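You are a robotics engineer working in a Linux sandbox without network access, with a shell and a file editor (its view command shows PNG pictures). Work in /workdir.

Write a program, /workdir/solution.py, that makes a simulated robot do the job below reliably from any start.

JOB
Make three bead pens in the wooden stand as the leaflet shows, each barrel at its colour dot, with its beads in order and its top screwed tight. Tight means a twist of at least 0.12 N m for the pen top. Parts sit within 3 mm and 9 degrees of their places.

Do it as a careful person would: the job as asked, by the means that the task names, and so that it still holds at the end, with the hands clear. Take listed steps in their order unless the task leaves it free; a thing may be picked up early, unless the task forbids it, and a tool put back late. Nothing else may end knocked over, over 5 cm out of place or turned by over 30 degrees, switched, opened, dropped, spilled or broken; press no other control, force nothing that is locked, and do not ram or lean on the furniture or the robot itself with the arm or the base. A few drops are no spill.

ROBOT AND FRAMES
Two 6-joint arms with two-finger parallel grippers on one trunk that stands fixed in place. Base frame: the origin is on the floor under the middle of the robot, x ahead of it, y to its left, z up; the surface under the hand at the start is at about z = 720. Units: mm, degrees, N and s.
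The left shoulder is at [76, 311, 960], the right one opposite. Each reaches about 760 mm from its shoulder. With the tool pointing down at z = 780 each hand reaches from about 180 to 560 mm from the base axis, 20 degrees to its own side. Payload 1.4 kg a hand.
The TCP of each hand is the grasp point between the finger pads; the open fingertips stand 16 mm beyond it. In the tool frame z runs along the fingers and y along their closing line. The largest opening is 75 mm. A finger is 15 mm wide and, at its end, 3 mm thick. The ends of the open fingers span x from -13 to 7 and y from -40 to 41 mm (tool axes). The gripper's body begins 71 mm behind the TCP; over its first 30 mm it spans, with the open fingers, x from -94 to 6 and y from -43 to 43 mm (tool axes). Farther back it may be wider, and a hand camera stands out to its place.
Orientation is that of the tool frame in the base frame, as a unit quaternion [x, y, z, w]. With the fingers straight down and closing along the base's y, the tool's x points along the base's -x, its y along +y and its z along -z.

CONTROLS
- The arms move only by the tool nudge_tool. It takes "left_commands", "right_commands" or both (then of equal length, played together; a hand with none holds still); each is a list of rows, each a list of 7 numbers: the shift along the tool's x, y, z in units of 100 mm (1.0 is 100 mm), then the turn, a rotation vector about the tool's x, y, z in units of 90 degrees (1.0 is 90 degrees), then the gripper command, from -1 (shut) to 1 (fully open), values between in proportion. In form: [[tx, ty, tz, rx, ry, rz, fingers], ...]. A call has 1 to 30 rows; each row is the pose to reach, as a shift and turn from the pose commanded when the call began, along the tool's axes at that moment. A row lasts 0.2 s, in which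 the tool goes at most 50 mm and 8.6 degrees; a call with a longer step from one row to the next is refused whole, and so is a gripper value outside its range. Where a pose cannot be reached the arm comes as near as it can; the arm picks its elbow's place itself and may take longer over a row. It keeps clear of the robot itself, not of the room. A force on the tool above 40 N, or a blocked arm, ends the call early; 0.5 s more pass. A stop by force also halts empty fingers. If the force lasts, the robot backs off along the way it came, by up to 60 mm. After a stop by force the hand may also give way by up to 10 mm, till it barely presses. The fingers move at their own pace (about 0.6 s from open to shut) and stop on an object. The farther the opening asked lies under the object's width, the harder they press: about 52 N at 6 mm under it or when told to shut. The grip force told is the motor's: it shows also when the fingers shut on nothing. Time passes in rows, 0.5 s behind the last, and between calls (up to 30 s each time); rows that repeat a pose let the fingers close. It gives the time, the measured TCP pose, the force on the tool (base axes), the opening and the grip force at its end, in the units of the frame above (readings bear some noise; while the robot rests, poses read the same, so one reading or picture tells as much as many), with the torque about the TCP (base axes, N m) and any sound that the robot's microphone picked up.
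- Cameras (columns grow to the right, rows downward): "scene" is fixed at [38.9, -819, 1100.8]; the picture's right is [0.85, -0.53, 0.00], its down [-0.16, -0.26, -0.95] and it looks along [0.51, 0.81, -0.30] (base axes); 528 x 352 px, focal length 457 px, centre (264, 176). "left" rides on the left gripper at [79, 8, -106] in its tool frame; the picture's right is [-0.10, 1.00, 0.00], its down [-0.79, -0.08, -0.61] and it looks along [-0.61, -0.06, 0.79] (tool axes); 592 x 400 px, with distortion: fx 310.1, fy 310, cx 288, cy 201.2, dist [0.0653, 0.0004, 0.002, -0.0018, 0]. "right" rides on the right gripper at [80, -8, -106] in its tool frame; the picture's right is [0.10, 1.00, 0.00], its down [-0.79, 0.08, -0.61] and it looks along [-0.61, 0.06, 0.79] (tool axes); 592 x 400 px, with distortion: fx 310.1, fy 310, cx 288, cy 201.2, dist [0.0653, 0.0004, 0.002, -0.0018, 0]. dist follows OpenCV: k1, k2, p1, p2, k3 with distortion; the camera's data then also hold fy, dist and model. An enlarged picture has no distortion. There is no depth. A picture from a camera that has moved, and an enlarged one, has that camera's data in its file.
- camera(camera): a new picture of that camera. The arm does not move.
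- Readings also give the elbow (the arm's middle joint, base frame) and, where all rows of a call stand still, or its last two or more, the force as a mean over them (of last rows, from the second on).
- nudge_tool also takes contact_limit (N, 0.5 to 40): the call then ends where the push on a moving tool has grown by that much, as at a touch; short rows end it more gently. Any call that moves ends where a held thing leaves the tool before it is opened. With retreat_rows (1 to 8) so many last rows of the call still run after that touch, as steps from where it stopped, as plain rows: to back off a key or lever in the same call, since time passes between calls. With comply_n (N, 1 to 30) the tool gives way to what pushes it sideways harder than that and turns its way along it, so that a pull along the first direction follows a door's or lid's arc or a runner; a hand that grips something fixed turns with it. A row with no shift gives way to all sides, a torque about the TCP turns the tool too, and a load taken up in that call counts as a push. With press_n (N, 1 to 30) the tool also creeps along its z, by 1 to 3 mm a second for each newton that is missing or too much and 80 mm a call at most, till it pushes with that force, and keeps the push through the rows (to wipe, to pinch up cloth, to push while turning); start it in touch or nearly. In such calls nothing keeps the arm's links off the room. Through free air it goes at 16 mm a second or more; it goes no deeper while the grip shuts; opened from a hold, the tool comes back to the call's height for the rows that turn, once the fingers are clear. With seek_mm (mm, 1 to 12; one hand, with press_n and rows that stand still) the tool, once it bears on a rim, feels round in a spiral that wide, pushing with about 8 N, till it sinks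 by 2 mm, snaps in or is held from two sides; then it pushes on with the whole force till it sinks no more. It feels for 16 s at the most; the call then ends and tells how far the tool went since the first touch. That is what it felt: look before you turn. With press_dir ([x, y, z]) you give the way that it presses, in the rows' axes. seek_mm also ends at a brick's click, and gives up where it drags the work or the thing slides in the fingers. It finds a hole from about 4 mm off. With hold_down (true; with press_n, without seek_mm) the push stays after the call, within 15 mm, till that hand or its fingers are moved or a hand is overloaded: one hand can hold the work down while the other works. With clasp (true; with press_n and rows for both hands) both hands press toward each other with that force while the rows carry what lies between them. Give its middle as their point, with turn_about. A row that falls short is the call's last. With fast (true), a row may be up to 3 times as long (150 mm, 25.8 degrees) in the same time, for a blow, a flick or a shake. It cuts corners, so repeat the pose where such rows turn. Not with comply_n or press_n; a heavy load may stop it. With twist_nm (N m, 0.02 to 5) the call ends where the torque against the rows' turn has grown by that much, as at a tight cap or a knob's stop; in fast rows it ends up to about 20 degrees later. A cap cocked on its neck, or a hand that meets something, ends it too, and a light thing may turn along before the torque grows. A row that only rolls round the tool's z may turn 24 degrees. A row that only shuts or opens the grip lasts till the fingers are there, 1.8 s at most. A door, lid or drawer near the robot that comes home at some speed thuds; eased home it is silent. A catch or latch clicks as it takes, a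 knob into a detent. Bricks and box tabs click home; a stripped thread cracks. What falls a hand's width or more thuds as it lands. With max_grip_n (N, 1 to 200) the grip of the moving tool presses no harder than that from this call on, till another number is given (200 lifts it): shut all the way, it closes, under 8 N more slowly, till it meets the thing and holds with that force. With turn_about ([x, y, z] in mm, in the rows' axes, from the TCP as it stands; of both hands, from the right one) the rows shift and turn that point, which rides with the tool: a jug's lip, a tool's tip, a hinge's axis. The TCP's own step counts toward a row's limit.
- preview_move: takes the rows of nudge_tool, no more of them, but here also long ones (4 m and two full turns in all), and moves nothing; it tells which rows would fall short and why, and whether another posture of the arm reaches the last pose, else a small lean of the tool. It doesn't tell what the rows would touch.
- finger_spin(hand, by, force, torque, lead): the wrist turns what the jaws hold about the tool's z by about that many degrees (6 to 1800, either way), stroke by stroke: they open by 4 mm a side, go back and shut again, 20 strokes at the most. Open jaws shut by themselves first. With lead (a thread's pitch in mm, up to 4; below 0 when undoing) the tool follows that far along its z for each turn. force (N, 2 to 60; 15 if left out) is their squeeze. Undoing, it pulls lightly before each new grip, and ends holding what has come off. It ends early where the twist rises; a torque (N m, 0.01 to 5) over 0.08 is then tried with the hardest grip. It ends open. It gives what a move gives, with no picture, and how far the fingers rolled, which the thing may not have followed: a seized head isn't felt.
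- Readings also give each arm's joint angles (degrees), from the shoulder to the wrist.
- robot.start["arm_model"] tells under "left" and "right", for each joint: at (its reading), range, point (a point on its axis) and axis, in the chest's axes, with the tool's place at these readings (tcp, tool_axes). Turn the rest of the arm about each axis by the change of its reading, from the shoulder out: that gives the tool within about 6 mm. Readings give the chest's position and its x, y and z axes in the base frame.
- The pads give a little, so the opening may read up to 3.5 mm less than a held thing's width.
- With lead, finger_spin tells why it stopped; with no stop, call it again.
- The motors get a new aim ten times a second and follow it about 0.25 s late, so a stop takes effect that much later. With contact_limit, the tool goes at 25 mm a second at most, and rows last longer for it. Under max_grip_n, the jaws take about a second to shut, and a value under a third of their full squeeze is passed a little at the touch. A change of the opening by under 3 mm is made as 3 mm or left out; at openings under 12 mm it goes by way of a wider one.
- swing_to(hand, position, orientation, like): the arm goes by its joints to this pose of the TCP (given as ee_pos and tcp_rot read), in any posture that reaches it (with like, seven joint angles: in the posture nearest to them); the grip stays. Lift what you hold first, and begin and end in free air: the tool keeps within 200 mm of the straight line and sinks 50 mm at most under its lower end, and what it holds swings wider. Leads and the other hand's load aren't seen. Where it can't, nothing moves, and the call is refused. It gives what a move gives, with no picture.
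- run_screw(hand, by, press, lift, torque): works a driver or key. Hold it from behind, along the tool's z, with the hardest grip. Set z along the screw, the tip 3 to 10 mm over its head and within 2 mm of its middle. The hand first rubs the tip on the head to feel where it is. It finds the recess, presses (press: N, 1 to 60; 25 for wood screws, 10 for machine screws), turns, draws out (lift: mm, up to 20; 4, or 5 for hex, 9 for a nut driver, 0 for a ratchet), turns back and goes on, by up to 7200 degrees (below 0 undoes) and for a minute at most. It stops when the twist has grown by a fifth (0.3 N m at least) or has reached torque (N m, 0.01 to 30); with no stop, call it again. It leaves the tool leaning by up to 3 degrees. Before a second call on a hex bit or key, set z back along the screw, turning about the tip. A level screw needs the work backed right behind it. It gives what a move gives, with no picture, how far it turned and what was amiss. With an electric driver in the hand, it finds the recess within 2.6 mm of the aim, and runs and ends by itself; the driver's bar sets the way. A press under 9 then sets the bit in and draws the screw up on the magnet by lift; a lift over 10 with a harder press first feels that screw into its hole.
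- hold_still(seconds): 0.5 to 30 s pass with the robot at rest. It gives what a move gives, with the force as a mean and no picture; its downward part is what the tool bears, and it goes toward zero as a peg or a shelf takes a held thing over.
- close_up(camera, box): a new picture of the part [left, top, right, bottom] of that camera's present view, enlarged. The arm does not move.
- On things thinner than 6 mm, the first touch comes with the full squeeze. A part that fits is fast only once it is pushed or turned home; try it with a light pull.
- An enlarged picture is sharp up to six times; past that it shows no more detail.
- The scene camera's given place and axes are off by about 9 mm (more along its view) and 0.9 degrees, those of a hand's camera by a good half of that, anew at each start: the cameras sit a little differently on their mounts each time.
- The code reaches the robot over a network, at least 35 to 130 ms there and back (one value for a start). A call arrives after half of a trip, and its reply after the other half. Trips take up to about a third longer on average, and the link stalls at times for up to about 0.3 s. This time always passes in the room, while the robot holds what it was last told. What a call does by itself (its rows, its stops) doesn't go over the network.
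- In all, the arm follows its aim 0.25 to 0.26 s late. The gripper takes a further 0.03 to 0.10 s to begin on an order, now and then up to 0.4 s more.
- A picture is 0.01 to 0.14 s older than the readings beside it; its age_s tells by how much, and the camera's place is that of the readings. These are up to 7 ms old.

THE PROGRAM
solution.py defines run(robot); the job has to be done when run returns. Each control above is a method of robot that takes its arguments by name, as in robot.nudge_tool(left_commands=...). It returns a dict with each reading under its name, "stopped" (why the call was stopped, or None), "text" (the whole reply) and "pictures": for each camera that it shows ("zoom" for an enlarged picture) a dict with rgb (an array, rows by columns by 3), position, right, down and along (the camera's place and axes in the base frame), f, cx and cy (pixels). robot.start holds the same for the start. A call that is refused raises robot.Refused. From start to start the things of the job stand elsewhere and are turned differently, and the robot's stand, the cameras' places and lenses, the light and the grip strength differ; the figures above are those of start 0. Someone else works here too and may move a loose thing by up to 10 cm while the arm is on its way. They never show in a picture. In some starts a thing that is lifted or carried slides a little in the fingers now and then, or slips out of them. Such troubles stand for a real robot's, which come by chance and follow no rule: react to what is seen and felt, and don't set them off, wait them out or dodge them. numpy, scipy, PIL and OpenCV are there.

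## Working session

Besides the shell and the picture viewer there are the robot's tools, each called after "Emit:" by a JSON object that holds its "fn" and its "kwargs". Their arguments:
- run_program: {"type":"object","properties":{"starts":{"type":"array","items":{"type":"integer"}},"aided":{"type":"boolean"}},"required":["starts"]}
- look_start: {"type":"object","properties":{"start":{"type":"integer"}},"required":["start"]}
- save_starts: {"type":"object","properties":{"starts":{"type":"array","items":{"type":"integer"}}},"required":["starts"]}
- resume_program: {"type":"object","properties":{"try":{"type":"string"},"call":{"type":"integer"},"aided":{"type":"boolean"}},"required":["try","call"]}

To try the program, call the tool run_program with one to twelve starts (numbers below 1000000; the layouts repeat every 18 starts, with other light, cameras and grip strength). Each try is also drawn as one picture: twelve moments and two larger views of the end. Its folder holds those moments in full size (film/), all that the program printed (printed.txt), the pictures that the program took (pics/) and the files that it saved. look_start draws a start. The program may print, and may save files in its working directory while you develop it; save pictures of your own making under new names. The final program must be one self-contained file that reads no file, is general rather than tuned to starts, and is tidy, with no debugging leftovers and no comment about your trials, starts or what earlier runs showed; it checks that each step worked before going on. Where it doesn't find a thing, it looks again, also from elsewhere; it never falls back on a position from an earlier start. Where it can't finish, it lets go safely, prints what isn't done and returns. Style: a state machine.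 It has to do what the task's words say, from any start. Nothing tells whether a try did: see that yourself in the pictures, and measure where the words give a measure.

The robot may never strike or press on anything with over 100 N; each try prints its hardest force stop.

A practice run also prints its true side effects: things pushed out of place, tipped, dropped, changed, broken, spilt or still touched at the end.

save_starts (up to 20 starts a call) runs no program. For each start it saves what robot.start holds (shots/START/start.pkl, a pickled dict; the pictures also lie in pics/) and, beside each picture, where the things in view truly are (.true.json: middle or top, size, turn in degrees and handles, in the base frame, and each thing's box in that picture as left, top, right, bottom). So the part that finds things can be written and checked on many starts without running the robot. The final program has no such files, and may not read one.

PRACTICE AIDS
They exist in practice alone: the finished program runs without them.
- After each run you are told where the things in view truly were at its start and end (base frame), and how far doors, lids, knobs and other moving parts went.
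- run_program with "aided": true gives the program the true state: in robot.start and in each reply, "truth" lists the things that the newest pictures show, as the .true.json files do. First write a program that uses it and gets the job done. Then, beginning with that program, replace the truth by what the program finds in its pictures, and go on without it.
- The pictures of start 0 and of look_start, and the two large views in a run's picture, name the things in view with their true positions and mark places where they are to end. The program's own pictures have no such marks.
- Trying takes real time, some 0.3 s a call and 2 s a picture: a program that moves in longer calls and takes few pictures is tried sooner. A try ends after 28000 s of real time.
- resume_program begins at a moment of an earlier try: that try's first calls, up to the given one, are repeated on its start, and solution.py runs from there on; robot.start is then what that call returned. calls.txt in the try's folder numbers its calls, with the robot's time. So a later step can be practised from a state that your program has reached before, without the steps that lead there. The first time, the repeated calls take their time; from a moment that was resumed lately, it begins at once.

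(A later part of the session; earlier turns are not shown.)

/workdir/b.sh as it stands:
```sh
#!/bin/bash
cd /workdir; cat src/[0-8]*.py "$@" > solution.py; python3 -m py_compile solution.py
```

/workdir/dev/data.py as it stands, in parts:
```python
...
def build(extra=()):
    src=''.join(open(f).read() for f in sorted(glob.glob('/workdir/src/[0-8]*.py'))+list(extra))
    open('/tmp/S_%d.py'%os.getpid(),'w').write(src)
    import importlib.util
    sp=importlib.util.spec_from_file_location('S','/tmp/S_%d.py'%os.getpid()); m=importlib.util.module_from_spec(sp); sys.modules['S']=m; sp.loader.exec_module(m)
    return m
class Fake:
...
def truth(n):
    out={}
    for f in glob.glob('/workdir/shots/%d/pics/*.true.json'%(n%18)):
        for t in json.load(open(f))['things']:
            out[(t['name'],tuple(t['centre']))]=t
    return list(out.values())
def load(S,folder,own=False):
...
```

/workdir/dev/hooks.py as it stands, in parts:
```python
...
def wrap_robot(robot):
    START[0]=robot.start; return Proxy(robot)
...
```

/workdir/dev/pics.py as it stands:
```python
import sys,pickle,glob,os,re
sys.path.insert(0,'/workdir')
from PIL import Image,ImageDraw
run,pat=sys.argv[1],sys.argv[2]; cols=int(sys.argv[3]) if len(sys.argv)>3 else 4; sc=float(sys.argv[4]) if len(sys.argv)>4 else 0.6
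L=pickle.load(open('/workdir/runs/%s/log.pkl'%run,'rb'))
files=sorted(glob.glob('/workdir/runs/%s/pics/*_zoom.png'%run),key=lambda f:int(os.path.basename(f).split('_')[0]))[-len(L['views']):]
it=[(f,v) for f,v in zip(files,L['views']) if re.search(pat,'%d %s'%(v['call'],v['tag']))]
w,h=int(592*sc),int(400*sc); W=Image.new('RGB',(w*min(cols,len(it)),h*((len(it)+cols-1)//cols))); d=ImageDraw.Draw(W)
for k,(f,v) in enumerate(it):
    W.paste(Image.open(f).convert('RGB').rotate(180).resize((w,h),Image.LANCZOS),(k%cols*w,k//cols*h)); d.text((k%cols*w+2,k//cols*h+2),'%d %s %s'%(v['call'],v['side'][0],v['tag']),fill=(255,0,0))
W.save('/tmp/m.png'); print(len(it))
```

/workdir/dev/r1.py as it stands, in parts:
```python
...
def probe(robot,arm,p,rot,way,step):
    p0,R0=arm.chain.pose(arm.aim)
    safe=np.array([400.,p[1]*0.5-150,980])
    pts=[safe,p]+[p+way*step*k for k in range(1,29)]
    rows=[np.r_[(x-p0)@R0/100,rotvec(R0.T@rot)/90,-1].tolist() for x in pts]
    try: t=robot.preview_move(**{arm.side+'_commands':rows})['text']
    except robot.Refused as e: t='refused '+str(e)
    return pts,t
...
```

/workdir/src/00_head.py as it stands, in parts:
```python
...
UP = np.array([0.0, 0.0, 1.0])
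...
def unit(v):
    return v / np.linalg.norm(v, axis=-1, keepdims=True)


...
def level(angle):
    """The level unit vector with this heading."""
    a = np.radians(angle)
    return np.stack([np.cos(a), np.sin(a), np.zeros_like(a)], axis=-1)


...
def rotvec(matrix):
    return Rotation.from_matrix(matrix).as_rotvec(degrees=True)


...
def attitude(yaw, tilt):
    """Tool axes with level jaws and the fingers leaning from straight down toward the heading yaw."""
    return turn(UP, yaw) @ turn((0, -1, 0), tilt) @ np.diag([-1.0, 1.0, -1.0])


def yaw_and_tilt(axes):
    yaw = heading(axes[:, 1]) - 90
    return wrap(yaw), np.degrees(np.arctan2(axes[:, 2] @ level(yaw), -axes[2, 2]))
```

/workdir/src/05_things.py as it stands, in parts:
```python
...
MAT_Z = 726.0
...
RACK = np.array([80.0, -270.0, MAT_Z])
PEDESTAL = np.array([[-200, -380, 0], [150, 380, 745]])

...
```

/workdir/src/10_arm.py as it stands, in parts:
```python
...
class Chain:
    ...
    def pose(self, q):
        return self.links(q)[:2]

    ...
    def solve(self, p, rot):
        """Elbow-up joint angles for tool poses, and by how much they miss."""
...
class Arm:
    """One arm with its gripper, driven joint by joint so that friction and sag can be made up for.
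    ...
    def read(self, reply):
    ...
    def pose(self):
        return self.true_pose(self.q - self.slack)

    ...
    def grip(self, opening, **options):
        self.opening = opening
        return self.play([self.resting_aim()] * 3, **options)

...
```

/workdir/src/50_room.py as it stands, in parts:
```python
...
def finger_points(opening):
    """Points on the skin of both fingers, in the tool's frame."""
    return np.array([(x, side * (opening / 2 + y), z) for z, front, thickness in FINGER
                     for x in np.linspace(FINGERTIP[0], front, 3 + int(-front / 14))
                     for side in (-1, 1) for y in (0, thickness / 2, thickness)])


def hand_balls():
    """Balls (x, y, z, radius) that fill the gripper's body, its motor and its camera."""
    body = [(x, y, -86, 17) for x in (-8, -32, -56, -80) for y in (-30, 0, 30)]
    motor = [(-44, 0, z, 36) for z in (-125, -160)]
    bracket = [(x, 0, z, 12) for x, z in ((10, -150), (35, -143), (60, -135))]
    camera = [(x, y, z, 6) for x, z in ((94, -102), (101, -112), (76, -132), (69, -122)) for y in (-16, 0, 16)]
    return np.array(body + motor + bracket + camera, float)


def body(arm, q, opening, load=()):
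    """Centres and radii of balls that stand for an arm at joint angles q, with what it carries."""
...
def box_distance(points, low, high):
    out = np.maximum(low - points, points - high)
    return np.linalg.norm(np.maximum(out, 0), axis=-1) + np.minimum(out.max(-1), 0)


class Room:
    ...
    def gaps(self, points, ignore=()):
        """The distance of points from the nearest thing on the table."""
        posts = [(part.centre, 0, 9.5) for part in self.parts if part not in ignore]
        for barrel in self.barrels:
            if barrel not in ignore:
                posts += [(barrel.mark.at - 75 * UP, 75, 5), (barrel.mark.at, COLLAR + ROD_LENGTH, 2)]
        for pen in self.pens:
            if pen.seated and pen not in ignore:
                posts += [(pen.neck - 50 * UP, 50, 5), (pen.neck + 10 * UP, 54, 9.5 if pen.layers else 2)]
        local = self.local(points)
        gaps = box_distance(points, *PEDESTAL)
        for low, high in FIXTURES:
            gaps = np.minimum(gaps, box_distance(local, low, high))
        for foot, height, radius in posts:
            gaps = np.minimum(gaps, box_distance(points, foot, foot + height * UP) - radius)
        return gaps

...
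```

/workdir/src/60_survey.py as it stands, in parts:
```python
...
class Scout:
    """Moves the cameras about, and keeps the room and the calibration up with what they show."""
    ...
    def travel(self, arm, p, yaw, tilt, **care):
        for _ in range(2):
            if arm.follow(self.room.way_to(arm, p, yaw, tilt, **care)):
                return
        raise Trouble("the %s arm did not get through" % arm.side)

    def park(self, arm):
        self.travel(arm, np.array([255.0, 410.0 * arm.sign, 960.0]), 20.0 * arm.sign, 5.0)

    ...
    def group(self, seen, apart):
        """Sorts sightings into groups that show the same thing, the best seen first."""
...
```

```bash
cd /workdir; cat > /tmp/pr2.py <<'E'
import sys,re; sys.path.insert(0,'/workdir/dev')
from data import *
S=build(); from S import *
from scipy.optimize import least_squares
np.set_printoptions(precision=1,suppress=True,linewidth=160)
D=pickle.load(open('runs/024_start15/probe.pkl','rb')); arm=Arm(Fake(D['start']),'right'); arm.errors*=0
print(arm.mount_at, arm.mount_axes.round(2))
nf=len(finger_points(0)); names=['finger']*nf+['body']*12+['motor']*2+['bracket']*3+['camera']*12+['fore']*5+['wrist']*5
C=[];info=[]
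for pts,rot,t in D['out']:
    m=re.search(r'\(row (\d+): ([^;]*); short by ([\d.]+) mm',t)
    if not m or 'body' not in m.group(2) or int(m.group(1))<3 or np.linalg.norm(pts[3]-pts[2])>2: continue
    way=unit(pts[3]-pts[2]); p=pts[int(m.group(1))-1]-way*float(m.group(3))
    q,miss=arm.chain.solve(p,rot); c,r=body(arm,q,0); C.append(c); info.append((way,p,rot))
C=np.array(C)
def dist(x): return box_distance(C,np.array([-200,-420,x[1]]),np.array([x[0],420,x[2]]))-r
for z0 in (600,760,800,820,835,850):
    f=least_squares(lambda x:dist([x[0],z0,x[1]]).min(1),[160,862],loss='soft_l1',f_scale=2)
    print(z0,f.x,f.cost)
f=least_squares(lambda x:dist(x).min(1),[160,810,862],loss='soft_l1',f_scale=2); print(f.x,f.cost)
d=dist(f.x); res=[]
for dd,c,(way,p,rot) in zip(d,C,info):
    k=dd.argmin(); res.append((names[k],'down' if way[2] else 'back',round(dd[k]),np.array(yaw_and_tilt(rot)).round(),p.round(),((c[k]-p)@rot).round(),c[k].round()))
for r_ in sorted(res,key=lambda r:(r[0],r[1],r[3][1])): print(*r_)
E
python3 /tmp/pr2.py
```

```text
[  78.8   -8.2 -106.7] [[ 0.1 -0.8 -0.6]
 [ 1.   0.1  0.1]
 [ 0.  -0.6  0.8]]
600 [156.7 856.5] 872.8725293989096
760 [157.1 856.3] 849.2304636591089
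800 [158.5 854.2] 699.8808089651224
820 [160.8 851.8] 676.3168781515107
835 [162.3 851.2] 687.4436288150384
850 [165.3 852.1] 653.6431553539785
[160.6 815.9 851.9] 666.2106350826996
body back 5 [82. -2.] [200. -37. 785.] [ -8.  30. -86.] [172. -21. 871.]
body back -7 [85.  1.] [200. -96. 747.] [ -8.  30. -86.] [171. -87. 834.]
body back 0 [94. 14.] [211.  87. 750.] [-80.  30. -86.] [177. 142. 852.]
body back -2 [89. 26.] [201. 119. 782.] [ -8.  30. -86.] [171.  88. 863.]
body back -3 [97. 31.] [201. -85. 767.] [-32.  30. -86.] [ 174. -105.  857.]
body back -7 [83. 31.] [205. -39. 772.] [ -8.  30. -86.] [171. -72. 850.]
body back 1 [98. 32.] [211.  59. 721.] [-80.  30. -86.] [179.  76. 837.]
body back -6 [72. 34.] [213.  31. 741.] [ -8.  30. -86.] [172.   1. 817.]
body back -7 [81. 36.] [ 208. -118.  754.] [ -8.  30. -86.] [ 171. -157.  829.]
body back -6 [88. 45.] [204.  57. 773.] [ -8.  30. -86.] [172.   3. 839.]
body back -1 [68. 48.] [220. -55. 735.] [-32.  30. -86.] [176. -82. 817.]
body back -6 [87. 57.] [205. -24. 790.] [ -8.  30. -86.] [171. -90. 844.]
bracket back 7 [30. 37.] [289.  75. 735.] [  60.   -0. -135.] [177.   9. 806.]
bracket back -7 [63. 45.] [222. -66. 745.] [  35.    0. -143.] [ 166. -177.  822.]
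bracket back -13 [55. 49.] [235. -45. 752.] [  35.   -0. -143.] [ 160. -153.  818.]
bracket back -4 [16. 58.] [304. -62. 789.] [  60.   -0. -135.] [ 163. -102.  808.]
bracket back 1 [46. 66.] [277.   6. 821.] [  60.   -0. -135.] [173. -99. 821.]
bracket back -15 [32. 68.] [279.  59. 799.] [  35.   -0. -143.] [156. -19. 819.]
bracket back -1 [61. 74.] [243.  78. 797.] [  10.   -0. -150.] [171. -51. 830.]
camera back -6 [29. 11.] [267. -74. 760.] [ 101.   16. -112.] [ 154. -119.  852.]
camera back -2 [11. 12.] [287.  26. 734.] [ 101.   16. -112.] [164.  19. 824.]
camera back -13 [51. 14.] [245.  52. 762.] [ 101.   16. -112.] [153. -35. 845.]
camera back -10 [50. 16.] [241. -88. 775.] [  94.   16. -102.] [ 153. -168.  848.]
camera back -13 [54. 23.] [ 247. -108.  766.] [ 101.   16. -112.] [ 153. -208.  831.]
camera back -2 [49. 26.] [260.  61. 755.] [  76.   16. -132.] [165. -24. 840.]
camera back 3 [27. 28.] [ 213. -126.  814.] [  94.  -16. -102.] [ 104. -200.  861.]
camera back -7 [34. 29.] [287. 101. 800.] [ 101.   16. -112.] [159.  35. 849.]
camera back 14 [30. 31.] [290.  43. 722.] [  76.   16. -132.] [167. -10. 797.]
camera back 0 [48. 34.] [265. 102. 742.] [  76.   16. -132.] [162.  11. 810.]
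camera back -1 [59. 36.] [193. -47. 830.] [  94.  -16. -102.] [ 137. -172.  857.]
camera back -1 [20. 37.] [310.  16. 795.] [ 101.   16. -112.] [165. -20. 822.]
camera back 8 [37. 42.] [290. 104. 756.] [  76.   16. -132.] [164.  30. 803.]
camera back -5 [31. 45.] [289. -97. 845.] [  94.   16. -102.] [ 161. -154.  852.]
camera back 2 [14. 46.] [319.  73. 822.] [ 101.   16. -112.] [169.  53. 827.]
camera back -1 [22. 47.] [311. -66. 815.] [ 101.   16. -112.] [ 166. -108.  817.]
camera back 3 [11. 47.] [321.  27. 842.] [ 101.   16. -112.] [170.  15. 844.]
camera back -8 [65. 48.] [234. 102. 818.] [  76.   16. -132.] [156. -25. 850.]
camera back -4 [35. 48.] [295.  93. 822.] [ 101.   16. -112.] [163.  19. 822.]
camera back 0 [23. 50.] [311. -34. 840.] [ 101.   16. -112.] [166. -78. 835.]
camera back -2 [16. 52.] [163. -42. 868.] [  94.   16. -102.] [ 25. -65. 856.]
camera back -2 [58. 54.] [253.  48. 795.] [  76.   16. -132.] [158. -71. 812.]
camera back -10 [74. 54.] [209. -63. 864.] [  94.   16. -102.] [ 155. -191.  848.]
camera back 0 [25. 63.] [311.   0. 862.] [  76.   16. -132.] [166. -49. 853.]
camera back 2 [17. 63.] [313. -79. 890.] [ 101.   16. -112.] [ 169. -107.  852.]
camera back -9 [70. 71.] [220.  52. 887.] [ 101.   16. -112.] [158. -73. 828.]
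camera back -3 [26. 71.] [304. -20. 864.] [  76.   16. -132.] [163. -72. 834.]
camera back -2 [23. 72.] [308.  72. 880.] [  76.   16. -132.] [165.  28. 848.]
camera down -3 [37. 17.] [221.  47. 785.] [  94.  -16. -102.] [135. -38. 855.]
camera down -4 [21. 18.] [230. -15. 785.] [  94.  -16. -102.] [123. -73. 854.]
camera down -4 [14. 48.] [233. -48. 856.] [  94.   16. -102.] [ 94. -65. 854.]
camera down -3 [58. 56.] [101.   9. 877.] [ 101.  -16. -112.] [  35. -126.  855.]
camera down -3 [56. 57.] [192. -21. 878.] [ 101.  -16. -112.] [ 121. -153.  855.]
camera down -3 [74. 59.] [198.  35. 885.] [ 101.   16. -112.] [ 142. -103.  855.]
camera down -2 [54. 64.] [197.  -2. 898.] [ 101.   16. -112.] [  98. -109.  856.]
camera down -2 [47. 66.] [160.  74. 903.] [ 101.  -16. -112.] [ 73. -41. 856.]
camera down 0 [50. 70.] [209.  99. 915.] [ 101.  -16. -112.] [131. -17. 857.]
camera down -1 [54. 73.] [125.  79. 920.] [ 101.  -16. -112.] [ 57. -41. 857.]
finger back 2 [95. -5.] [ 196. -144.  812.] [-78.  27. -44.] [162. -65. 849.]
finger back 2 [58. -2.] [ 170. -104.  860.] [6. 5. 7.] [ 162. -106.  853.]
finger back 7 [69.  1.] [166. -77. 875.] [ 6.  3. 16.] [162. -81. 859.]
finger back 7 [36.  3.] [192.   6. 785.] [  6.  29. -62.] [167.  24. 847.]
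finger back 10 [63.  9.] [203.  90. 790.] [  6.  29. -62.] [170.  90. 851.]
finger back 2 [58. 11.] [179.  32. 835.] [  6.  16. -21.] [160.  33. 854.]
finger back 1 [78. 19.] [ 184. -116.  826.] [  6.  20. -29.] [ 161. -126.  851.]
finger back 2 [95. 21.] [169. -16. 856.] [-7.  6.  7.] [162.  -7. 852.]
finger back 0 [74. 21.] [192.  63. 811.] [  6.  27. -44.] [161.  50. 850.]
finger back 19 [61. 23.] [ 177. -127.  882.] [ 6.  3. 16.] [ 174. -125.  865.]
finger back 18 [78. 26.] [ 145. -132.  887.] [ 6.  3. 16.] [ 143. -130.  870.]
finger back 4 [64. 27.] [166.  26. 870.] [ 6.  3. 16.] [164.  29. 853.]
finger back 3 [62. 29.] [181.  55. 841.] [  6.  13. -14.] [164.  51. 850.]
finger back 5 [18. 33.] [176.  65. 852.] [ 6. 10. -7.] [165.  71. 855.]
finger back 5 [60. 34.] [ 164. -111.  873.] [ 6.  3. 16.] [ 163. -106.  856.]
finger back 37 [62. 35.] [ 189. -130.  893.] [ 6.  3. 16.] [ 188. -125.  877.]
finger back 0 [83. 35.] [179.  97. 838.] [  6.  17. -21.] [161.  82. 852.]
finger back 3 [72. 40.] [180. -45. 844.] [  6.  13. -14.] [164. -54. 851.]
finger back 6 [22. 41.] [ 176. -106.  855.] [ 6.  9. -7.] [ 164. -100.  856.]
finger back 6 [97. 42.] [190.  77. 816.] [  6.  29. -51.] [166.  35. 849.]
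finger back 4 [84. 43.] [165.  55. 871.] [ 6.  3. 16.] [163.  61. 855.]
finger down 8 [60. 14.] [142.  -5. 877.] [ 6. -3. 16.] [143.  -8. 860.]
finger down 8 [71. 32.] [101. -28. 877.] [ 6. -3. 16.] [105. -25. 860.]
finger down 6 [18. 33.] [177.  98. 851.] [ 6. 10. -7.] [166. 105. 854.]
finger down 8 [84. 33.] [ 77. -47. 877.] [ 6. -3. 16.] [ 81. -44. 860.]
finger down 2 [72. 34.] [171.  -7. 855.] [ 6.  7. -0.] [163. -10. 852.]
finger down 8 [75. 40.] [119.  36. 876.] [ 6. -3. 16.] [124.  41. 860.]
fore back 7 [74. 68.] [291.  47. 741.] [ -49.   30. -234.] [ 208. -136.  873.]
motor back 1 [34. 58.] [284.   8. 751.] [ -44.   -0. -160.] [191. -54. 873.]
```

View /workdir/runs/023_start11/film.png

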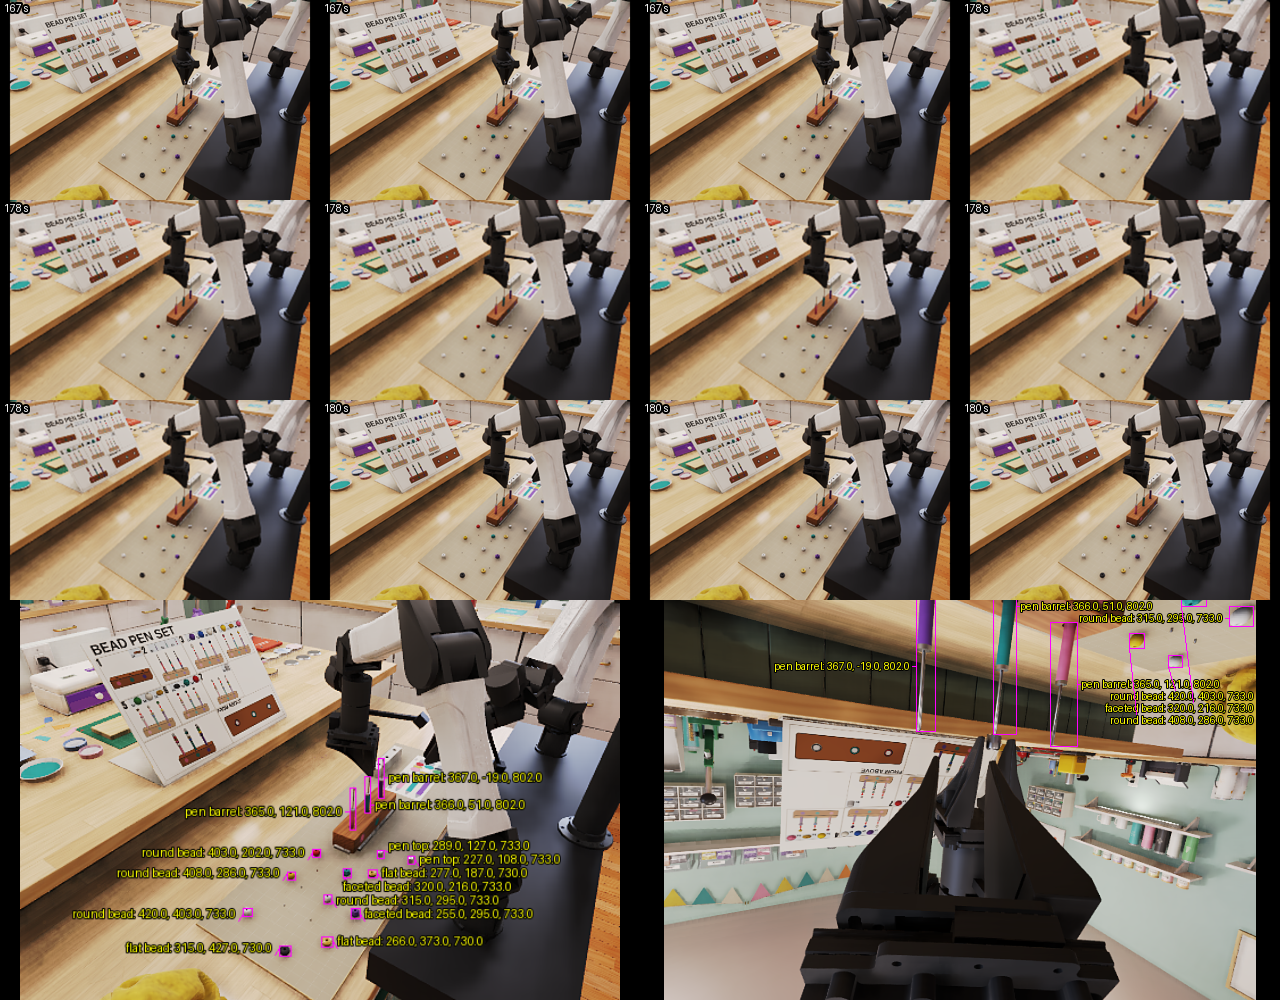

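```bash
cd /workdir; cat > /tmp/pr3.py <<'E'
import sys,re; sys.path.insert(0,'/workdir/dev')
from data import *
S=build(); from S import *
from scipy.optimize import least_squares
np.set_printoptions(precision=1,suppress=True,linewidth=160)
D=pickle.load(open('runs/024_start15/probe.pkl','rb')); arm=Arm(Fake(D['start']),'right'); arm.errors*=0
P=[];R=[];W=[]
for pts,rot,t in D['out']:
    m=re.search(r'\(row (\d+): ([^;]*); short by ([\d.]+) mm',t)
    if not m or 'body' not in m.group(2) or int(m.group(1))<3 or np.linalg.norm(pts[3]-pts[2])>2: continue
    way=unit(pts[3]-pts[2]); P.append(pts[int(m.group(1))-1]-way*float(m.group(3))); R.append(rot); W.append(way)
P=np.array(P);R=np.array(R)
g=np.array([c for c in itertools.product(np.linspace(-1,1,5),repeat=3) if np.abs(c).max()==1])
A=np.array([[0.1,1,0],[-0.79,0.08,-0.61],[-0.61,0.06,0.79]]).T
F=finger_points(0)
def parts(x):
    cam=np.array([80,-8,-106.])+(x[4:7]+g*x[7:10])@A.T
    bod=np.array([-44,0,-86.])+np.array([c for c in itertools.product(np.linspace(-1,1,11),np.linspace(-1,1,9),(-1,0,1))])*[50,x[10],15]
    t=np.linspace(0,1,20)[:,None]
    br=np.array([x[11],0,x[12]])*t+np.array([0,0,x[13]])*(1-t)
    mot=np.array([[-44,0,z] for z in range(-170,-100,10)])
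    return [(F,0),(cam,0),(bod,0),(br,x[14]),(mot,x[15])]
def dist(x):
    return np.array([(box_distance(P[:,None]+pts@R.swapaxes(1,2),np.array([-200,-420,x[1]]),np.array([x[0],420,x[2]]))-r-x[3]).min(1) for pts,r in parts(x)]).T
x0=np.array([150,820,850,10,0,0,-11,11,11,11,43,75,-128,-150,6,30.])
best=None; rng=np.random.default_rng(0)
for k in range(6):
    f=least_squares(lambda x:np.r_[dist(x).min(1),(x-x0)/15],x0+rng.normal(0,3,len(x0))*(k>0),loss='cauchy',f_scale=1.5,diff_step=1e-3)
    print(f.x,f.cost)
    if best is None or f.cost<best.cost: best=f
d=dist(best.x)
for k,n in enumerate('finger cam body bracket motor'.split()): print(n,np.sort(d[d.argmin(1)==k,k]))
E
python3 /tmp/pr3.py
```

```text
[ 164.   799.6  864.4   -4.     1.4    2.4  -16.7   11.8    7.7   12.8   40.    84.4 -134.7 -141.5    7.1   27.3] 80.52559614692028
[ 160.5  802.1  861.    -0.5    0.9    7.8  -16.6   12.7   12.8   12.7   39.9   72.5 -140.7 -140.6   -4.9   28.5] 75.74489277232284
[ 168.   790.5  868.1   -7.8    0.5   -1.   -16.6   12.6    4.5   11.9   39.5   87.3 -132.2  -99.2    7.3   25.8] 72.27877549629136
[ 163.7  809.1  864.2   -3.8    0.8   12.1  -16.8   12.8   17.4   12.6   40.    83.6 -140.9 -140.4   -1.4   27.4] 78.14727840287917
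[ 162.7  805.   863.1   -2.7    1.    10.2  -16.6   12.7   15.6   12.6   39.8   79.1 -136.4 -128.1    1.9   27.9] 78.16475453551185
[ 163.5  801.1  863.1   -2.8   -2.4    4.1  -16.6   14.9    9.6   12.3   39.2   83.8 -135.5 -147.5    6.2   27.6] 82.01482065427523
finger [-2.3 -2.2 -2.2 -1.3 -0.9 -0.8 -0.7 -0.7 -0.5 -0.5 -0.5 -0.4 -0.1  0.4  0.6  0.6  0.9  1.1  1.1  1.2  1.3  1.4  9.9 12.6 29.5]
cam [-1.2 -0.7 -0.6 -0.6 -0.5 -0.4 -0.3 -0.2 -0.2 -0.2 -0.1  0.1  0.1  0.2  0.2  0.4  0.4  0.4  0.4  0.9  2.1  2.3  7. ]
body [-7.  -3.9 -3.8 -3.4 -1.6 -1.1 -0.  -0.   0.1  0.3  0.5  0.6  1.   1.4  3.9  6.   6.3]
bracket [-1.3 -0.9 -0.8 -0.4 -0.4 -0.2 -0.1 -0.1 -0.  -0.   0.2  0.2  0.3  0.4  0.4  0.5  0.9  1. ]
motor [-0.6  0.6 66.2]
```

```bash
cd /workdir; cat /tmp/plan.py; sed -n '/^def run/,$p' runs/019_start11/solution.py; echo ------; sed -n '/^def run/,$p' runs/023_start11/solution.py; python3 - <<'E'
import sys; sys.path.insert(0,'dev')
from data import *
for n in range(18):
    T=truth(n); b=[t for t in T if 'barrel' in t['name']]
    print(n,len(T),sorted(set(t['name'] for t in T)),[ (t['centre'][:2]) for t in b][:1], sum('bead' in t['name'] for t in T),sum('top' in t['name'] for t in T))
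E
```

```text
import sys,time; sys.path.insert(0,'/workdir/dev')
from data import *
S=build(); from S import *
np.set_printoptions(precision=1,suppress=True,linewidth=160)
L=pickle.load(open('/workdir/runs/019_start11/log.pkl','rb'))
s=Scout(Fake(L['start'])); room=s.room
PINCH=np.array([1.,0,11.])
def mutual(a,b):
    (ca,ra),(cb,rb)=a,b
    return np.min([cKDTree(ca[ra==r]).query(cb,distance_upper_bound=120)[0]-r-rb for r in np.unique(ra)],0).min(-1)
def plan(pen,htilt,hz):
    best=None
    for holder in s.arms:
        turner=room.other(holder)
        hy=-holder.sign*np.arange(-30,91,10.); rot=attitude(hy,htilt)
        q,c=room.postures(holder,pen.neck*[1,1,0]+hz*UP-rot@PINCH,rot)
        c+=np.where(room.clearance(holder,q,22,[pen],hands_gap=-np.inf)>1,0,np.inf)
        ty=-turner.sign*np.arange(-40,131,10.); tt=np.array([0,10,20,30,40.])
        rot=attitude(*np.meshgrid(ty,tt)); tq,tc=room.postures(turner,pen.tip+4*UP-rot@[1.5,0,12],rot)
        tc+=np.where(room.clearance(turner,tq,22,[pen],hands_gap=-np.inf)>6,0,np.inf)
        B=body(turner,tq,20)
        for k in np.flatnonzero(np.isfinite(c)):
            gap=np.where(np.isfinite(tc),mutual(body(holder,q[k],10),B),-99)
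            for n in range(4,10):
                g=np.lib.stride_tricks.sliding_window_view(gap,n,1).min(-1)
                sc=np.minimum(g,20)+n*0.7-c[k]; i,j=np.unravel_index(sc.argmax(),sc.shape)
                if best is None or sc[i,j]>best[0]: best=(sc[i,j],holder.side[0],hy[k],tt[i],ty[j],ty[j+n-1],round(g[i,j]))
    return best and tuple(x if isinstance(x,str) else int(x) for x in best[1:])
for x,y in ((365,-50),(365,100),(415,0),(465,50),(515,-100),(515,0),(565,50)):
    room.pens=[Pen(c,Mark(np.array([x,y+70*(1-k),765.]),1),True,5) for k,c in enumerate(LEAFLET)]; room.align()
    for ht,hz in ((75,804),):
        t=time.time(); print(x,y,ht,[plan(p,ht,hz) for p in room.pens],'%.0fs'%(time.time()-t))
def run(robot):
    robot=wrap_robot(robot); s=Scout(robot)
    try:
        s.survey(); del VIEWS[:]; snap(s,'surveyed')
        for pen in s.room.pens: put_barrel(s,robot,pen)
        pen=s.room.pens[1]
        part=Part('top',Mark(s.room.on_board([-89,-44,733.]),0.3),0.0,UP); s.room.parts.append(part)
        r=pick(s,robot,part,pen,tilts=(0,))
        arm=r[0]
        tip,hold=thread(s,robot,part,pen,*r,release=False)
        s.keep=(arm,tip,hold,r[2],part)
        o=s.room.other(arm); TAG[0]='wide'; o.look(); o.look(2,at=pen.tip+50*UP)
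        arm.grip(0); snap(s,'over')
    finally:
        save_log(robot)
------
def run(robot):
    robot=wrap_robot(robot); s=resume(robot)
    try:
        arm,tip,hold,up,part=s.keep; pen=s.room.pens[1]; o=s.room.other(arm)
        p0=arm.locate(hold); arm.dip(p0[2]-tip[2]+2,hold,pace=2); pivot=arm.locate(hold)
        arm.grip(24); pivot=pivot+4*UP; swing(arm,pivot,hold,20,0)
        TAG[0]='side'; o.look(1.5,at=arm.locate(np.array([60,0,-100.]))); VIEWS[-1].update(pose=arm.pose()); robot.close_up(camera='scene',box=[0,0,400,266]); VIEWS.append(VIEWS[-1])
        o.opening=24; rot=attitude(20,68); P=np.array([1,0,14.]); g=pen.neck*[1,1,0]+787*UP
        s.travel(o,g-rot@P-25*level(20)+8*UP,20,68,hands_gap=5); print(notes(o.reply))
        TAG[0]='hold'; o.look(3,at=g)
        o.go((g-rot@P,20,68),pace=5); print(notes(o.reply)); ok=o.settle(g,rot,P,across=1.2,along=1.5); print(ok,o.locate(P)-g,o.force); o.look(3,at=g)
        o.grip(0,max_grip_n=60); print('w',o.width,o.squeeze); o.look(3,at=g)
        for y in (130,-100):
            path=stroke_path(arm,pivot,hold,y,0,7); r=robot.preview_move(**{arm.side+'_commands':arm.rows(path)})
            print(r['text'][:600]); print(mutual(body(o,o.q,10),body(arm,path,24)).round())
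        s.keep=(arm,pivot,hold); arm.grip(24); snap(s,'held')
        for k in range(12):
            swing(arm,pivot,hold,55,0,pace=6); arm.settle(pivot,attitude(55,0),hold,across=1.5,along=1.5); arm.grip(0,max_grip_n=25)
            swing(arm,pivot,hold,-15,0); st(robot,arm,pen,'%d %s Tz %.2f %.2f w %.1f %s'%(k,arm.locate(hold)-pivot,arm.reply['left_ft_torque'][2],arm.reply['right_ft_torque'][2],arm.width,notes(arm.reply)[1:]))
            arm.grip(24)
    finally:
        save_log(robot)
0 16 ['faceted bead', 'flat bead', 'pen barrel', 'pen top', 'round bead'] [[595.0, -370.0]] 12 1
1 16 ['faceted bead', 'flat bead', 'pen barrel', 'pen top', 'round bead'] [[495.0, -370.0]] 11 2
2 16 ['faceted bead', 'flat bead', 'pen barrel', 'pen top', 'round bead'] [[495.0, -370.0]] 11 2
3 16 ['faceted bead', 'flat bead', 'pen barrel', 'pen top', 'round bead'] [[445.0, -370.0]] 10 3
4 16 ['faceted bead', 'flat bead', 'pen barrel', 'pen top', 'round bead'] [[495.0, -270.0]] 12 1
5 16 ['faceted bead', 'flat bead', 'pen barrel', 'pen top', 'round bead'] [[495.0, -320.0]] 12 1
6 16 ['faceted bead', 'flat bead', 'pen barrel', 'pen top', 'round bead'] [[495.0, -270.0]] 12 1
7 16 ['faceted bead', 'flat bead', 'pen barrel', 'pen top', 'round bead'] [[495.0, -320.0]] 10 3
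8 16 ['faceted bead', 'flat bead', 'pen barrel', 'pen top', 'round bead'] [[495.0, -220.0]] 12 1
9 16 ['faceted bead', 'flat bead', 'pen barrel', 'pen top', 'round bead'] [[595.0, -220.0]] 12 1
10 16 ['faceted bead', 'flat bead', 'pen barrel', 'pen top', 'round bead'] [[595.0, -220.0]] 12 1
11 16 ['faceted bead', 'flat bead', 'pen barrel', 'pen top', 'round bead'] [[445.0, -270.0]] 10 3
12 16 ['faceted bead', 'flat bead', 'pen barrel', 'pen top', 'round bead'] [[595.0, -320.0]] 12 1
13 16 ['faceted bead', 'flat bead', 'pen barrel', 'pen top', 'round bead'] [[445.0, -220.0]] 11 2
14 16 ['faceted bead', 'flat bead', 'pen barrel', 'pen top', 'round bead'] [[545.0, -370.0]] 12 1
15 16 ['faceted bead', 'flat bead', 'pen barrel', 'pen top', 'round bead'] [[645.0, -270.0]] 12 1
16 16 ['faceted bead', 'flat bead', 'pen barrel', 'pen top', 'round bead'] [[595.0, -420.0]] 12 1
17 16 ['faceted bead', 'flat bead', 'pen barrel', 'pen top', 'round bead'] [[545.0, -270.0]] 12 1
```

```bash
cd /workdir; python3 - <<'E'
import re
p='src/05_things.py'; s=open(p).read()
s=s.replace("PEDESTAL = np.array([[-200, -380, 0], [150, 380, 745]])","PINS = np.array([(x, y, MAT_Z) for x in (-110, -50, 10) for y in (190, 245, 300)])\n\n# The slab that the arms stand on, with the margin that the robot keeps from it.\nPLATE = np.array([[-200, -430, 803], [161, 430, 861]])")
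open(p,'w').write(s)
p='src/50_room.py'; s=open(p).read()
s=s.replace("box_distance(points, *PEDESTAL)","box_distance(points, *PLATE)")
s=s.replace("""    body = [(x, y, -86, 17) for x in (-8, -32, -56, -80) for y in (-30, 0, 30)]
    motor = [(-44, 0, z, 36) for z in (-125, -160)]
    bracket = [(x, 0, z, 12) for x, z in ((10, -150), (35, -143), (60, -135))]
    camera = [(x, y, z, 6) for x, z in ((94, -102), (101, -112), (76, -132), (69, -122)) for y in (-16, 0, 16)]
""","""    body = [(x, y, -86, 17) for x in (-8, -32, -56, -80) for y in (-28, 0, 28)]
    motor = [(-44, 0, z, 33) for z in (-120, -140, -160)]
    bracket = [(x, 0, -141 + x / 14, 8) for x in (0, 15, 30, 45, 60)]
    camera = [(x, y, z, 8) for x, z in ((86, -114), (94, -124), (75, -122), (83, -133)) for y in (-13, 0, 13)]
""")
open(p,'w').write(s)
E
cat > dev/r1.py <<'E'
import re
def probe(robot,arm,p,rot,way,step,jaws):
    p0,R0=arm.chain.pose(arm.aim)
    pts=[p+120*UP,p]+[p+way*step*k for k in range(1,29)]
    rows=[np.r_[(x-p0)@R0/100,rotvec(R0.T@rot)/90,jaws].tolist() for x in pts]
    try: t=robot.preview_move(**{arm.side+'_commands':rows})['text']
    except robot.Refused as e: t='refused '+str(e)
    return pts,t
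def run(robot):
    robot=wrap_robot(robot); s=Scout(robot); out=[]
    s.park(s.arms[0]); o=s.arms[1]; o.opening=10; s.travel(o,np.array([380.,0,880]),30,70); o.grip(10)
    arm=s.arms[0]; arm.opening=20;  s.travel(arm,np.array([400.,120,1050]),0,0); arm.grip(20)
    P,R=o.chain.pose(o.q); print(P,yaw_and_tilt(R),o.chain.pose(o.aim)[0])
    rng=np.random.default_rng(0)
    for k in range(90):
        yaw=rng.uniform(-110,80); tilt=rng.uniform(-15,35); way=-level(30)
        rot=attitude(yaw,tilt); p=P+R@[1,0,13]+(rng.uniform(80,92))*UP+90*level(30)-rot@[1.5,0,12]
        pts,t=probe(robot,arm,p,rot,way,5,2*20/75-1)
        if k<4: print(t[:500])
        m=re.search(r'row (\d+)',t)
        if m and 3<int(m.group(1)):
            pts,t=probe(robot,arm,pts[int(m.group(1))-4],rot,way,1,2*20/75-1)
        out.append((pts,rot,t))
    pickle.dump(dict(out=out,start=robot.start,q=o.q,aim=o.aim,w=(o.width,arm.width)),open('probe.pkl','wb'))
E
./b.sh dev/hooks.py dev/r1.py
```

```text
(no output)
```

Emit:
{"fn": "run_program", "kwargs": {"starts": [15]}}

```text
start 15: the program crashed; ended at 9 s after 5 calls; force stops 0; side effects: none; picture: runs/025_start15/film.png
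truly, at the start (base frame, mm): pen barrel middle [645.0, -270.0, 796.0], turned -90.0 degrees; round bead middle [492.0, 311.0, 733.0], turned -36.0 degrees; faceted bead middle [452.0, -251.0, 733.0], turned -105.0 degrees; flat bead middle [456.0, 385.0, 730.0], turned -131.0 degrees; round bead middle [619.0, 206.0, 733.0], turned 37.0 degrees; pen barrel middle [645.0, -170.0, 796.0], turned -90.0 degrees; round bead middle [416.0, -194.0, 733.0], turned -42.0 degrees; flat bead middle [455.0, 240.0, 730.0], turned -90.0 degrees; round bead middle [623.0, 339.0, 733.0], turned 72.0 degrees; faceted bead middle [491.0, 266.0, 733.0], turned -67.0 degrees; pen barrel middle [645.0, -220.0, 796.0], turned -90.0 degrees; faceted bead middle [455.0, 295.0, 733.0], turned -90.0 degrees; round bead middle [565.0, 324.0, 733.0], turned 37.0 degrees; round bead middle [464.0, -361.0, 733.0], turned 148.0 degrees; flat bead middle [521.0, 369.0, 730.0], turned -139.0 degrees; pen top middle [421.0, 86.0, 733.0], turned 73.0 degrees
truly, at the end (base frame, mm): pen barrel middle [645.0, -270.0, 796.0], turned -90.0 degrees; round bead middle [492.0, 311.0, 733.0], turned -36.0 degrees; flat bead middle [456.0, 385.0, 730.0], turned -131.0 degrees; round bead middle [619.0, 206.0, 733.0], turned 37.0 degrees; pen barrel middle [645.0, -170.0, 796.0], turned -90.0 degrees; flat bead middle [455.0, 240.0, 730.0], turned -90.0 degrees; round bead middle [623.0, 339.0, 733.0], turned 72.0 degrees; faceted bead middle [491.0, 266.0, 733.0], turned -67.0 degrees; pen barrel middle [645.0, -220.0, 796.0], turned -90.0 degrees; faceted bead middle [455.0, 295.0, 733.0], turned -90.0 degrees; round bead middle [565.0, 324.0, 733.0], turned 37.0 degrees; flat bead middle [521.0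, 369.0, 730.0], turned -139.0 degrees; pen top middle [421.0, 86.0, 733.0], turned 73.0 degrees; pen top middle [469.0, 55.0, 733.0], turned -33.0 degrees; pen stand middle [565.0, 50.0, 746.0], turned -90.0 degrees; project board middle [545.0, 50.0, 738.0], turned -90.0 degrees
Traceback (most recent call last):
  File "solution.py", line 1409, in run
    arm=s.arms[0]; arm.opening=20;  s.travel(arm,np.array([400.,120,1050]),0,0); arm.grip(20)
                                    ~~~~~~~~^^^^^^^^^^^^^^^^^^^^^^^^^^^^^^^^^^^
  File "solution.py", line 1201, in travel
    if arm.follow(self.room.way_to(arm, p, yaw, tilt, **care)):
                  ~~~~~~~~~~~~~~~~^^^^^^^^^^^^^^^^^^^^^^^^^^^
  File "solution.py", line 1109, in way_to
    raise Trouble("no clear way for the %s arm" % arm.side)
<run_path>.Trouble: no clear way for the left arm
```

```bash
cd /workdir; sed -i 's/np.array(\[380.,0,880\]),30,70/np.array([385.,0,825]),30,70/; s/np.array(\[400.,120,1050\])/np.array([400.,150,970])/; s/pts=\[p+120\*UP,p\]/pts=[p+60*UP,p]/' dev/r1.py; ./b.sh dev/hooks.py dev/r1.py
```

```text
(no output)
```

Emit:
{"fn": "run_program", "kwargs": {"starts": [15]}}

```text
start 15: the program ran to its end; ended at 28 s after 113 calls; force stops 0; side effects: none; picture: runs/026_start15/film.png
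truly, at the start (base frame, mm): pen barrel middle [645.0, -270.0, 796.0], turned -90.0 degrees; round bead middle [492.0, 311.0, 733.0], turned -36.0 degrees; faceted bead middle [452.0, -251.0, 733.0], turned -105.0 degrees; flat bead middle [456.0, 385.0, 730.0], turned -131.0 degrees; round bead middle [619.0, 206.0, 733.0], turned 37.0 degrees; pen barrel middle [645.0, -170.0, 796.0], turned -90.0 degrees; round bead middle [416.0, -194.0, 733.0], turned -42.0 degrees; flat bead middle [455.0, 240.0, 730.0], turned -90.0 degrees; round bead middle [623.0, 339.0, 733.0], turned 72.0 degrees; faceted bead middle [491.0, 266.0, 733.0], turned -67.0 degrees; pen barrel middle [645.0, -220.0, 796.0], turned -90.0 degrees; faceted bead middle [455.0, 295.0, 733.0], turned -90.0 degrees; round bead middle [565.0, 324.0, 733.0], turned 37.0 degrees; round bead middle [464.0, -361.0, 733.0], turned 148.0 degrees; flat bead middle [521.0, 369.0, 730.0], turned -139.0 degrees; pen top middle [421.0, 86.0, 733.0], turned 73.0 degrees
truly, at the end (base frame, mm): pen barrel middle [645.0, -270.0, 796.0], turned -90.0 degrees; round bead middle [492.0, 311.0, 733.0], turned -36.0 degrees; flat bead middle [456.0, 385.0, 730.0], turned -131.0 degrees; round bead middle [619.0, 206.0, 733.0], turned 37.0 degrees; pen barrel middle [645.0, -170.0, 796.0], turned -90.0 degrees; flat bead middle [455.0, 240.0, 730.0], turned -90.0 degrees; round bead middle [623.0, 339.0, 733.0], turned 72.0 degrees; faceted bead middle [491.0, 266.0, 733.0], turned -67.0 degrees; pen barrel middle [645.0, -220.0, 796.0], turned -90.0 degrees; faceted bead middle [455.0, 295.0, 733.0], turned -90.0 degrees; round bead middle [565.0, 324.0, 733.0], turned 37.0 degrees; flat bead middle [521.0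, 369.0, 730.0], turned -139.0 degrees; pen top middle [421.0, 86.0, 733.0], turned 73.0 degrees; pen top middle [469.0, 55.0, 733.0], turned -33.0 degrees; project board middle [545.0, 50.0, 738.0], turned -90.0 degrees; pen stand middle [565.0, 50.0, 746.0], turned -90.0 degrees
[383.4    1.78 822.71] (np.float64(30.205169308461564), np.float64(69.9072099318217)) [382.16   1.48 821.64]
left hand would fall short: row 1, 2, 3, 4, 5, 6, 7, 8, 9, 10, 11 (row 1: joint 4 at its end (1 is at the shoulder); short by 89.0 mm and 8.0 degrees; another posture of the arm reaches the last pose)
left hand would fall short: row 1, 29, 30 (row 1: joint 4 at its end (1 is at the shoulder); short by 14.0 mm and 11.0 degrees; no clear posture reaches the last pose from here; it does with the tool turned by [4.0, 13.0, -6.0] degrees about the base axes)
every row is in reach
left hand would fall short: row 1, 2, 3, 4, 5, 6, 7, 8, 9, 10, 11, 12, 13, 14, 15, 16, 17, 18, 19, 20, 21, 22, 23, 24, 25, 26, 27, 28, 29, 30 (row 1: joint 4 at its end (1 is at the shoulder); short by 49.0 mm and 28.0 degrees; no clear posture reaches the last pose from here; it does with the tool turned by [-14.0, 6.0, 0.0] degrees about the base axes)
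```

```bash
cd /workdir; cat > /tmp/pr4.py <<'E'
import sys,re; sys.path.insert(0,'/workdir/dev')
from data import *
S=build(); from S import *
np.set_printoptions(precision=0,suppress=True,linewidth=160)
D=pickle.load(open('runs/026_start15/probe.pkl','rb')); arm=Arm(Fake(D['start']),'left'); arm.errors*=0; o=Arm(Fake(D['start']),'right'); o.errors*=0
nf=len(finger_points(0)); names=['finger']*nf+['body']*12+['motor']*3+['bracket']*5+['camera']*12+['fore']*5+['wrist']*5
print(D['w']); co,ro=body(o,D['q'],D['w'][0]); P,R=o.chain.pose(D['q']); ax=P+R@[1,0,13]
res=[]
from collections import Counter
print(Counter(re.sub(r'[\d.]+','',(re.search(r'\(row (\d+): ([^;]*)',t) or [0,0,t])[2]) for _,_,t in D['out']))
for pts,rot,t in D['out']:
    m=re.search(r'\(row (\d+): ([^;]*); short by ([\d.]+) mm',t)
    if not m or 'joint' in m.group(2) or int(m.group(1))<3 or np.linalg.norm(pts[3]-pts[2])>2: continue
    way=unit(pts[3]-pts[2]); p=pts[int(m.group(1))-1]-way*float(m.group(3))
    q,miss=arm.chain.solve(p,rot); c,r=body(arm,q,20)
    d=np.linalg.norm(c[:,None]-co,axis=-1)-r[:,None]-ro; i,j=np.unravel_index(d.argmin(),d.shape)
    res.append((round(yaw_and_tilt(rot)[0]),round(yaw_and_tilt(rot)[1]),'h',round((p+rot@[1.5,0,12]-ax)@level(30)),'gap',round(d[i,j]),names[i],(c[i]-p)@rot,names[j],(co[j]-P)@R))
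for r in sorted(res,key=lambda r:r[0]): print(*r)
E
python3 /tmp/pr4.py
```

```text
(10.2, 19.9)
Counter({'joint  at its end ( is at the shoulder)': 60, 'the arm would meet the other arm': 16, 'every row is in reach': 14})
-97 27 h -46 gap -14 finger [-19. -15.  -7.] body [-80.  -0. -86.]
-35 31 h -44 gap -14 finger [ -4. -16. -14.] body [-80.  -0. -86.]
-33 30 h -44 gap -14 finger [ -4. -18. -21.] body [-80.  -0. -86.]
-32 26 h -43 gap -11 finger [  6. -16. -14.] body [-80.  -0. -86.]
-31 22 h -44 gap -13 finger [  6. -16. -14.] body [-80.  -0. -86.]
-30 29 h -43 gap -15 finger [ -4. -18. -21.] body [-80.  -0. -86.]
-26 33 h -38 gap -12 finger [  6. -23. -14.] body [-80.  -0. -86.]
-19 26 h -42 gap -15 finger [  6. -16. -14.] body [-80.  -0. -86.]
-18 29 h -37 gap -13 finger [  6. -23. -14.] body [-80.  -0. -86.]
-17 34 h -34 gap -14 finger [  6. -23. -14.] body [-80.  -0. -86.]
3 27 h -43 gap -16 finger [  6. -10. -21.] body [-80.  -0. -86.]
17 21 h 38 gap 5 camera [  94.  -13. -124.] wrist [ -83.    4. -166.]
25 24 h 53 gap 9 camera [  94.  -13. -124.] wrist [ -83.    4. -166.]
42 31 h 47 gap -7 camera [  94.   13. -124.] wrist [ -83.    4. -166.]
```

```bash
cd /workdir; python3 dev/pics.py 018_start0 ' a obs' 4 0.6; cp /tmp/m.png /tmp/m1.png; python3 dev/pics.py 019_start11 'top' 3 0.7
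```

```text
11
4
```

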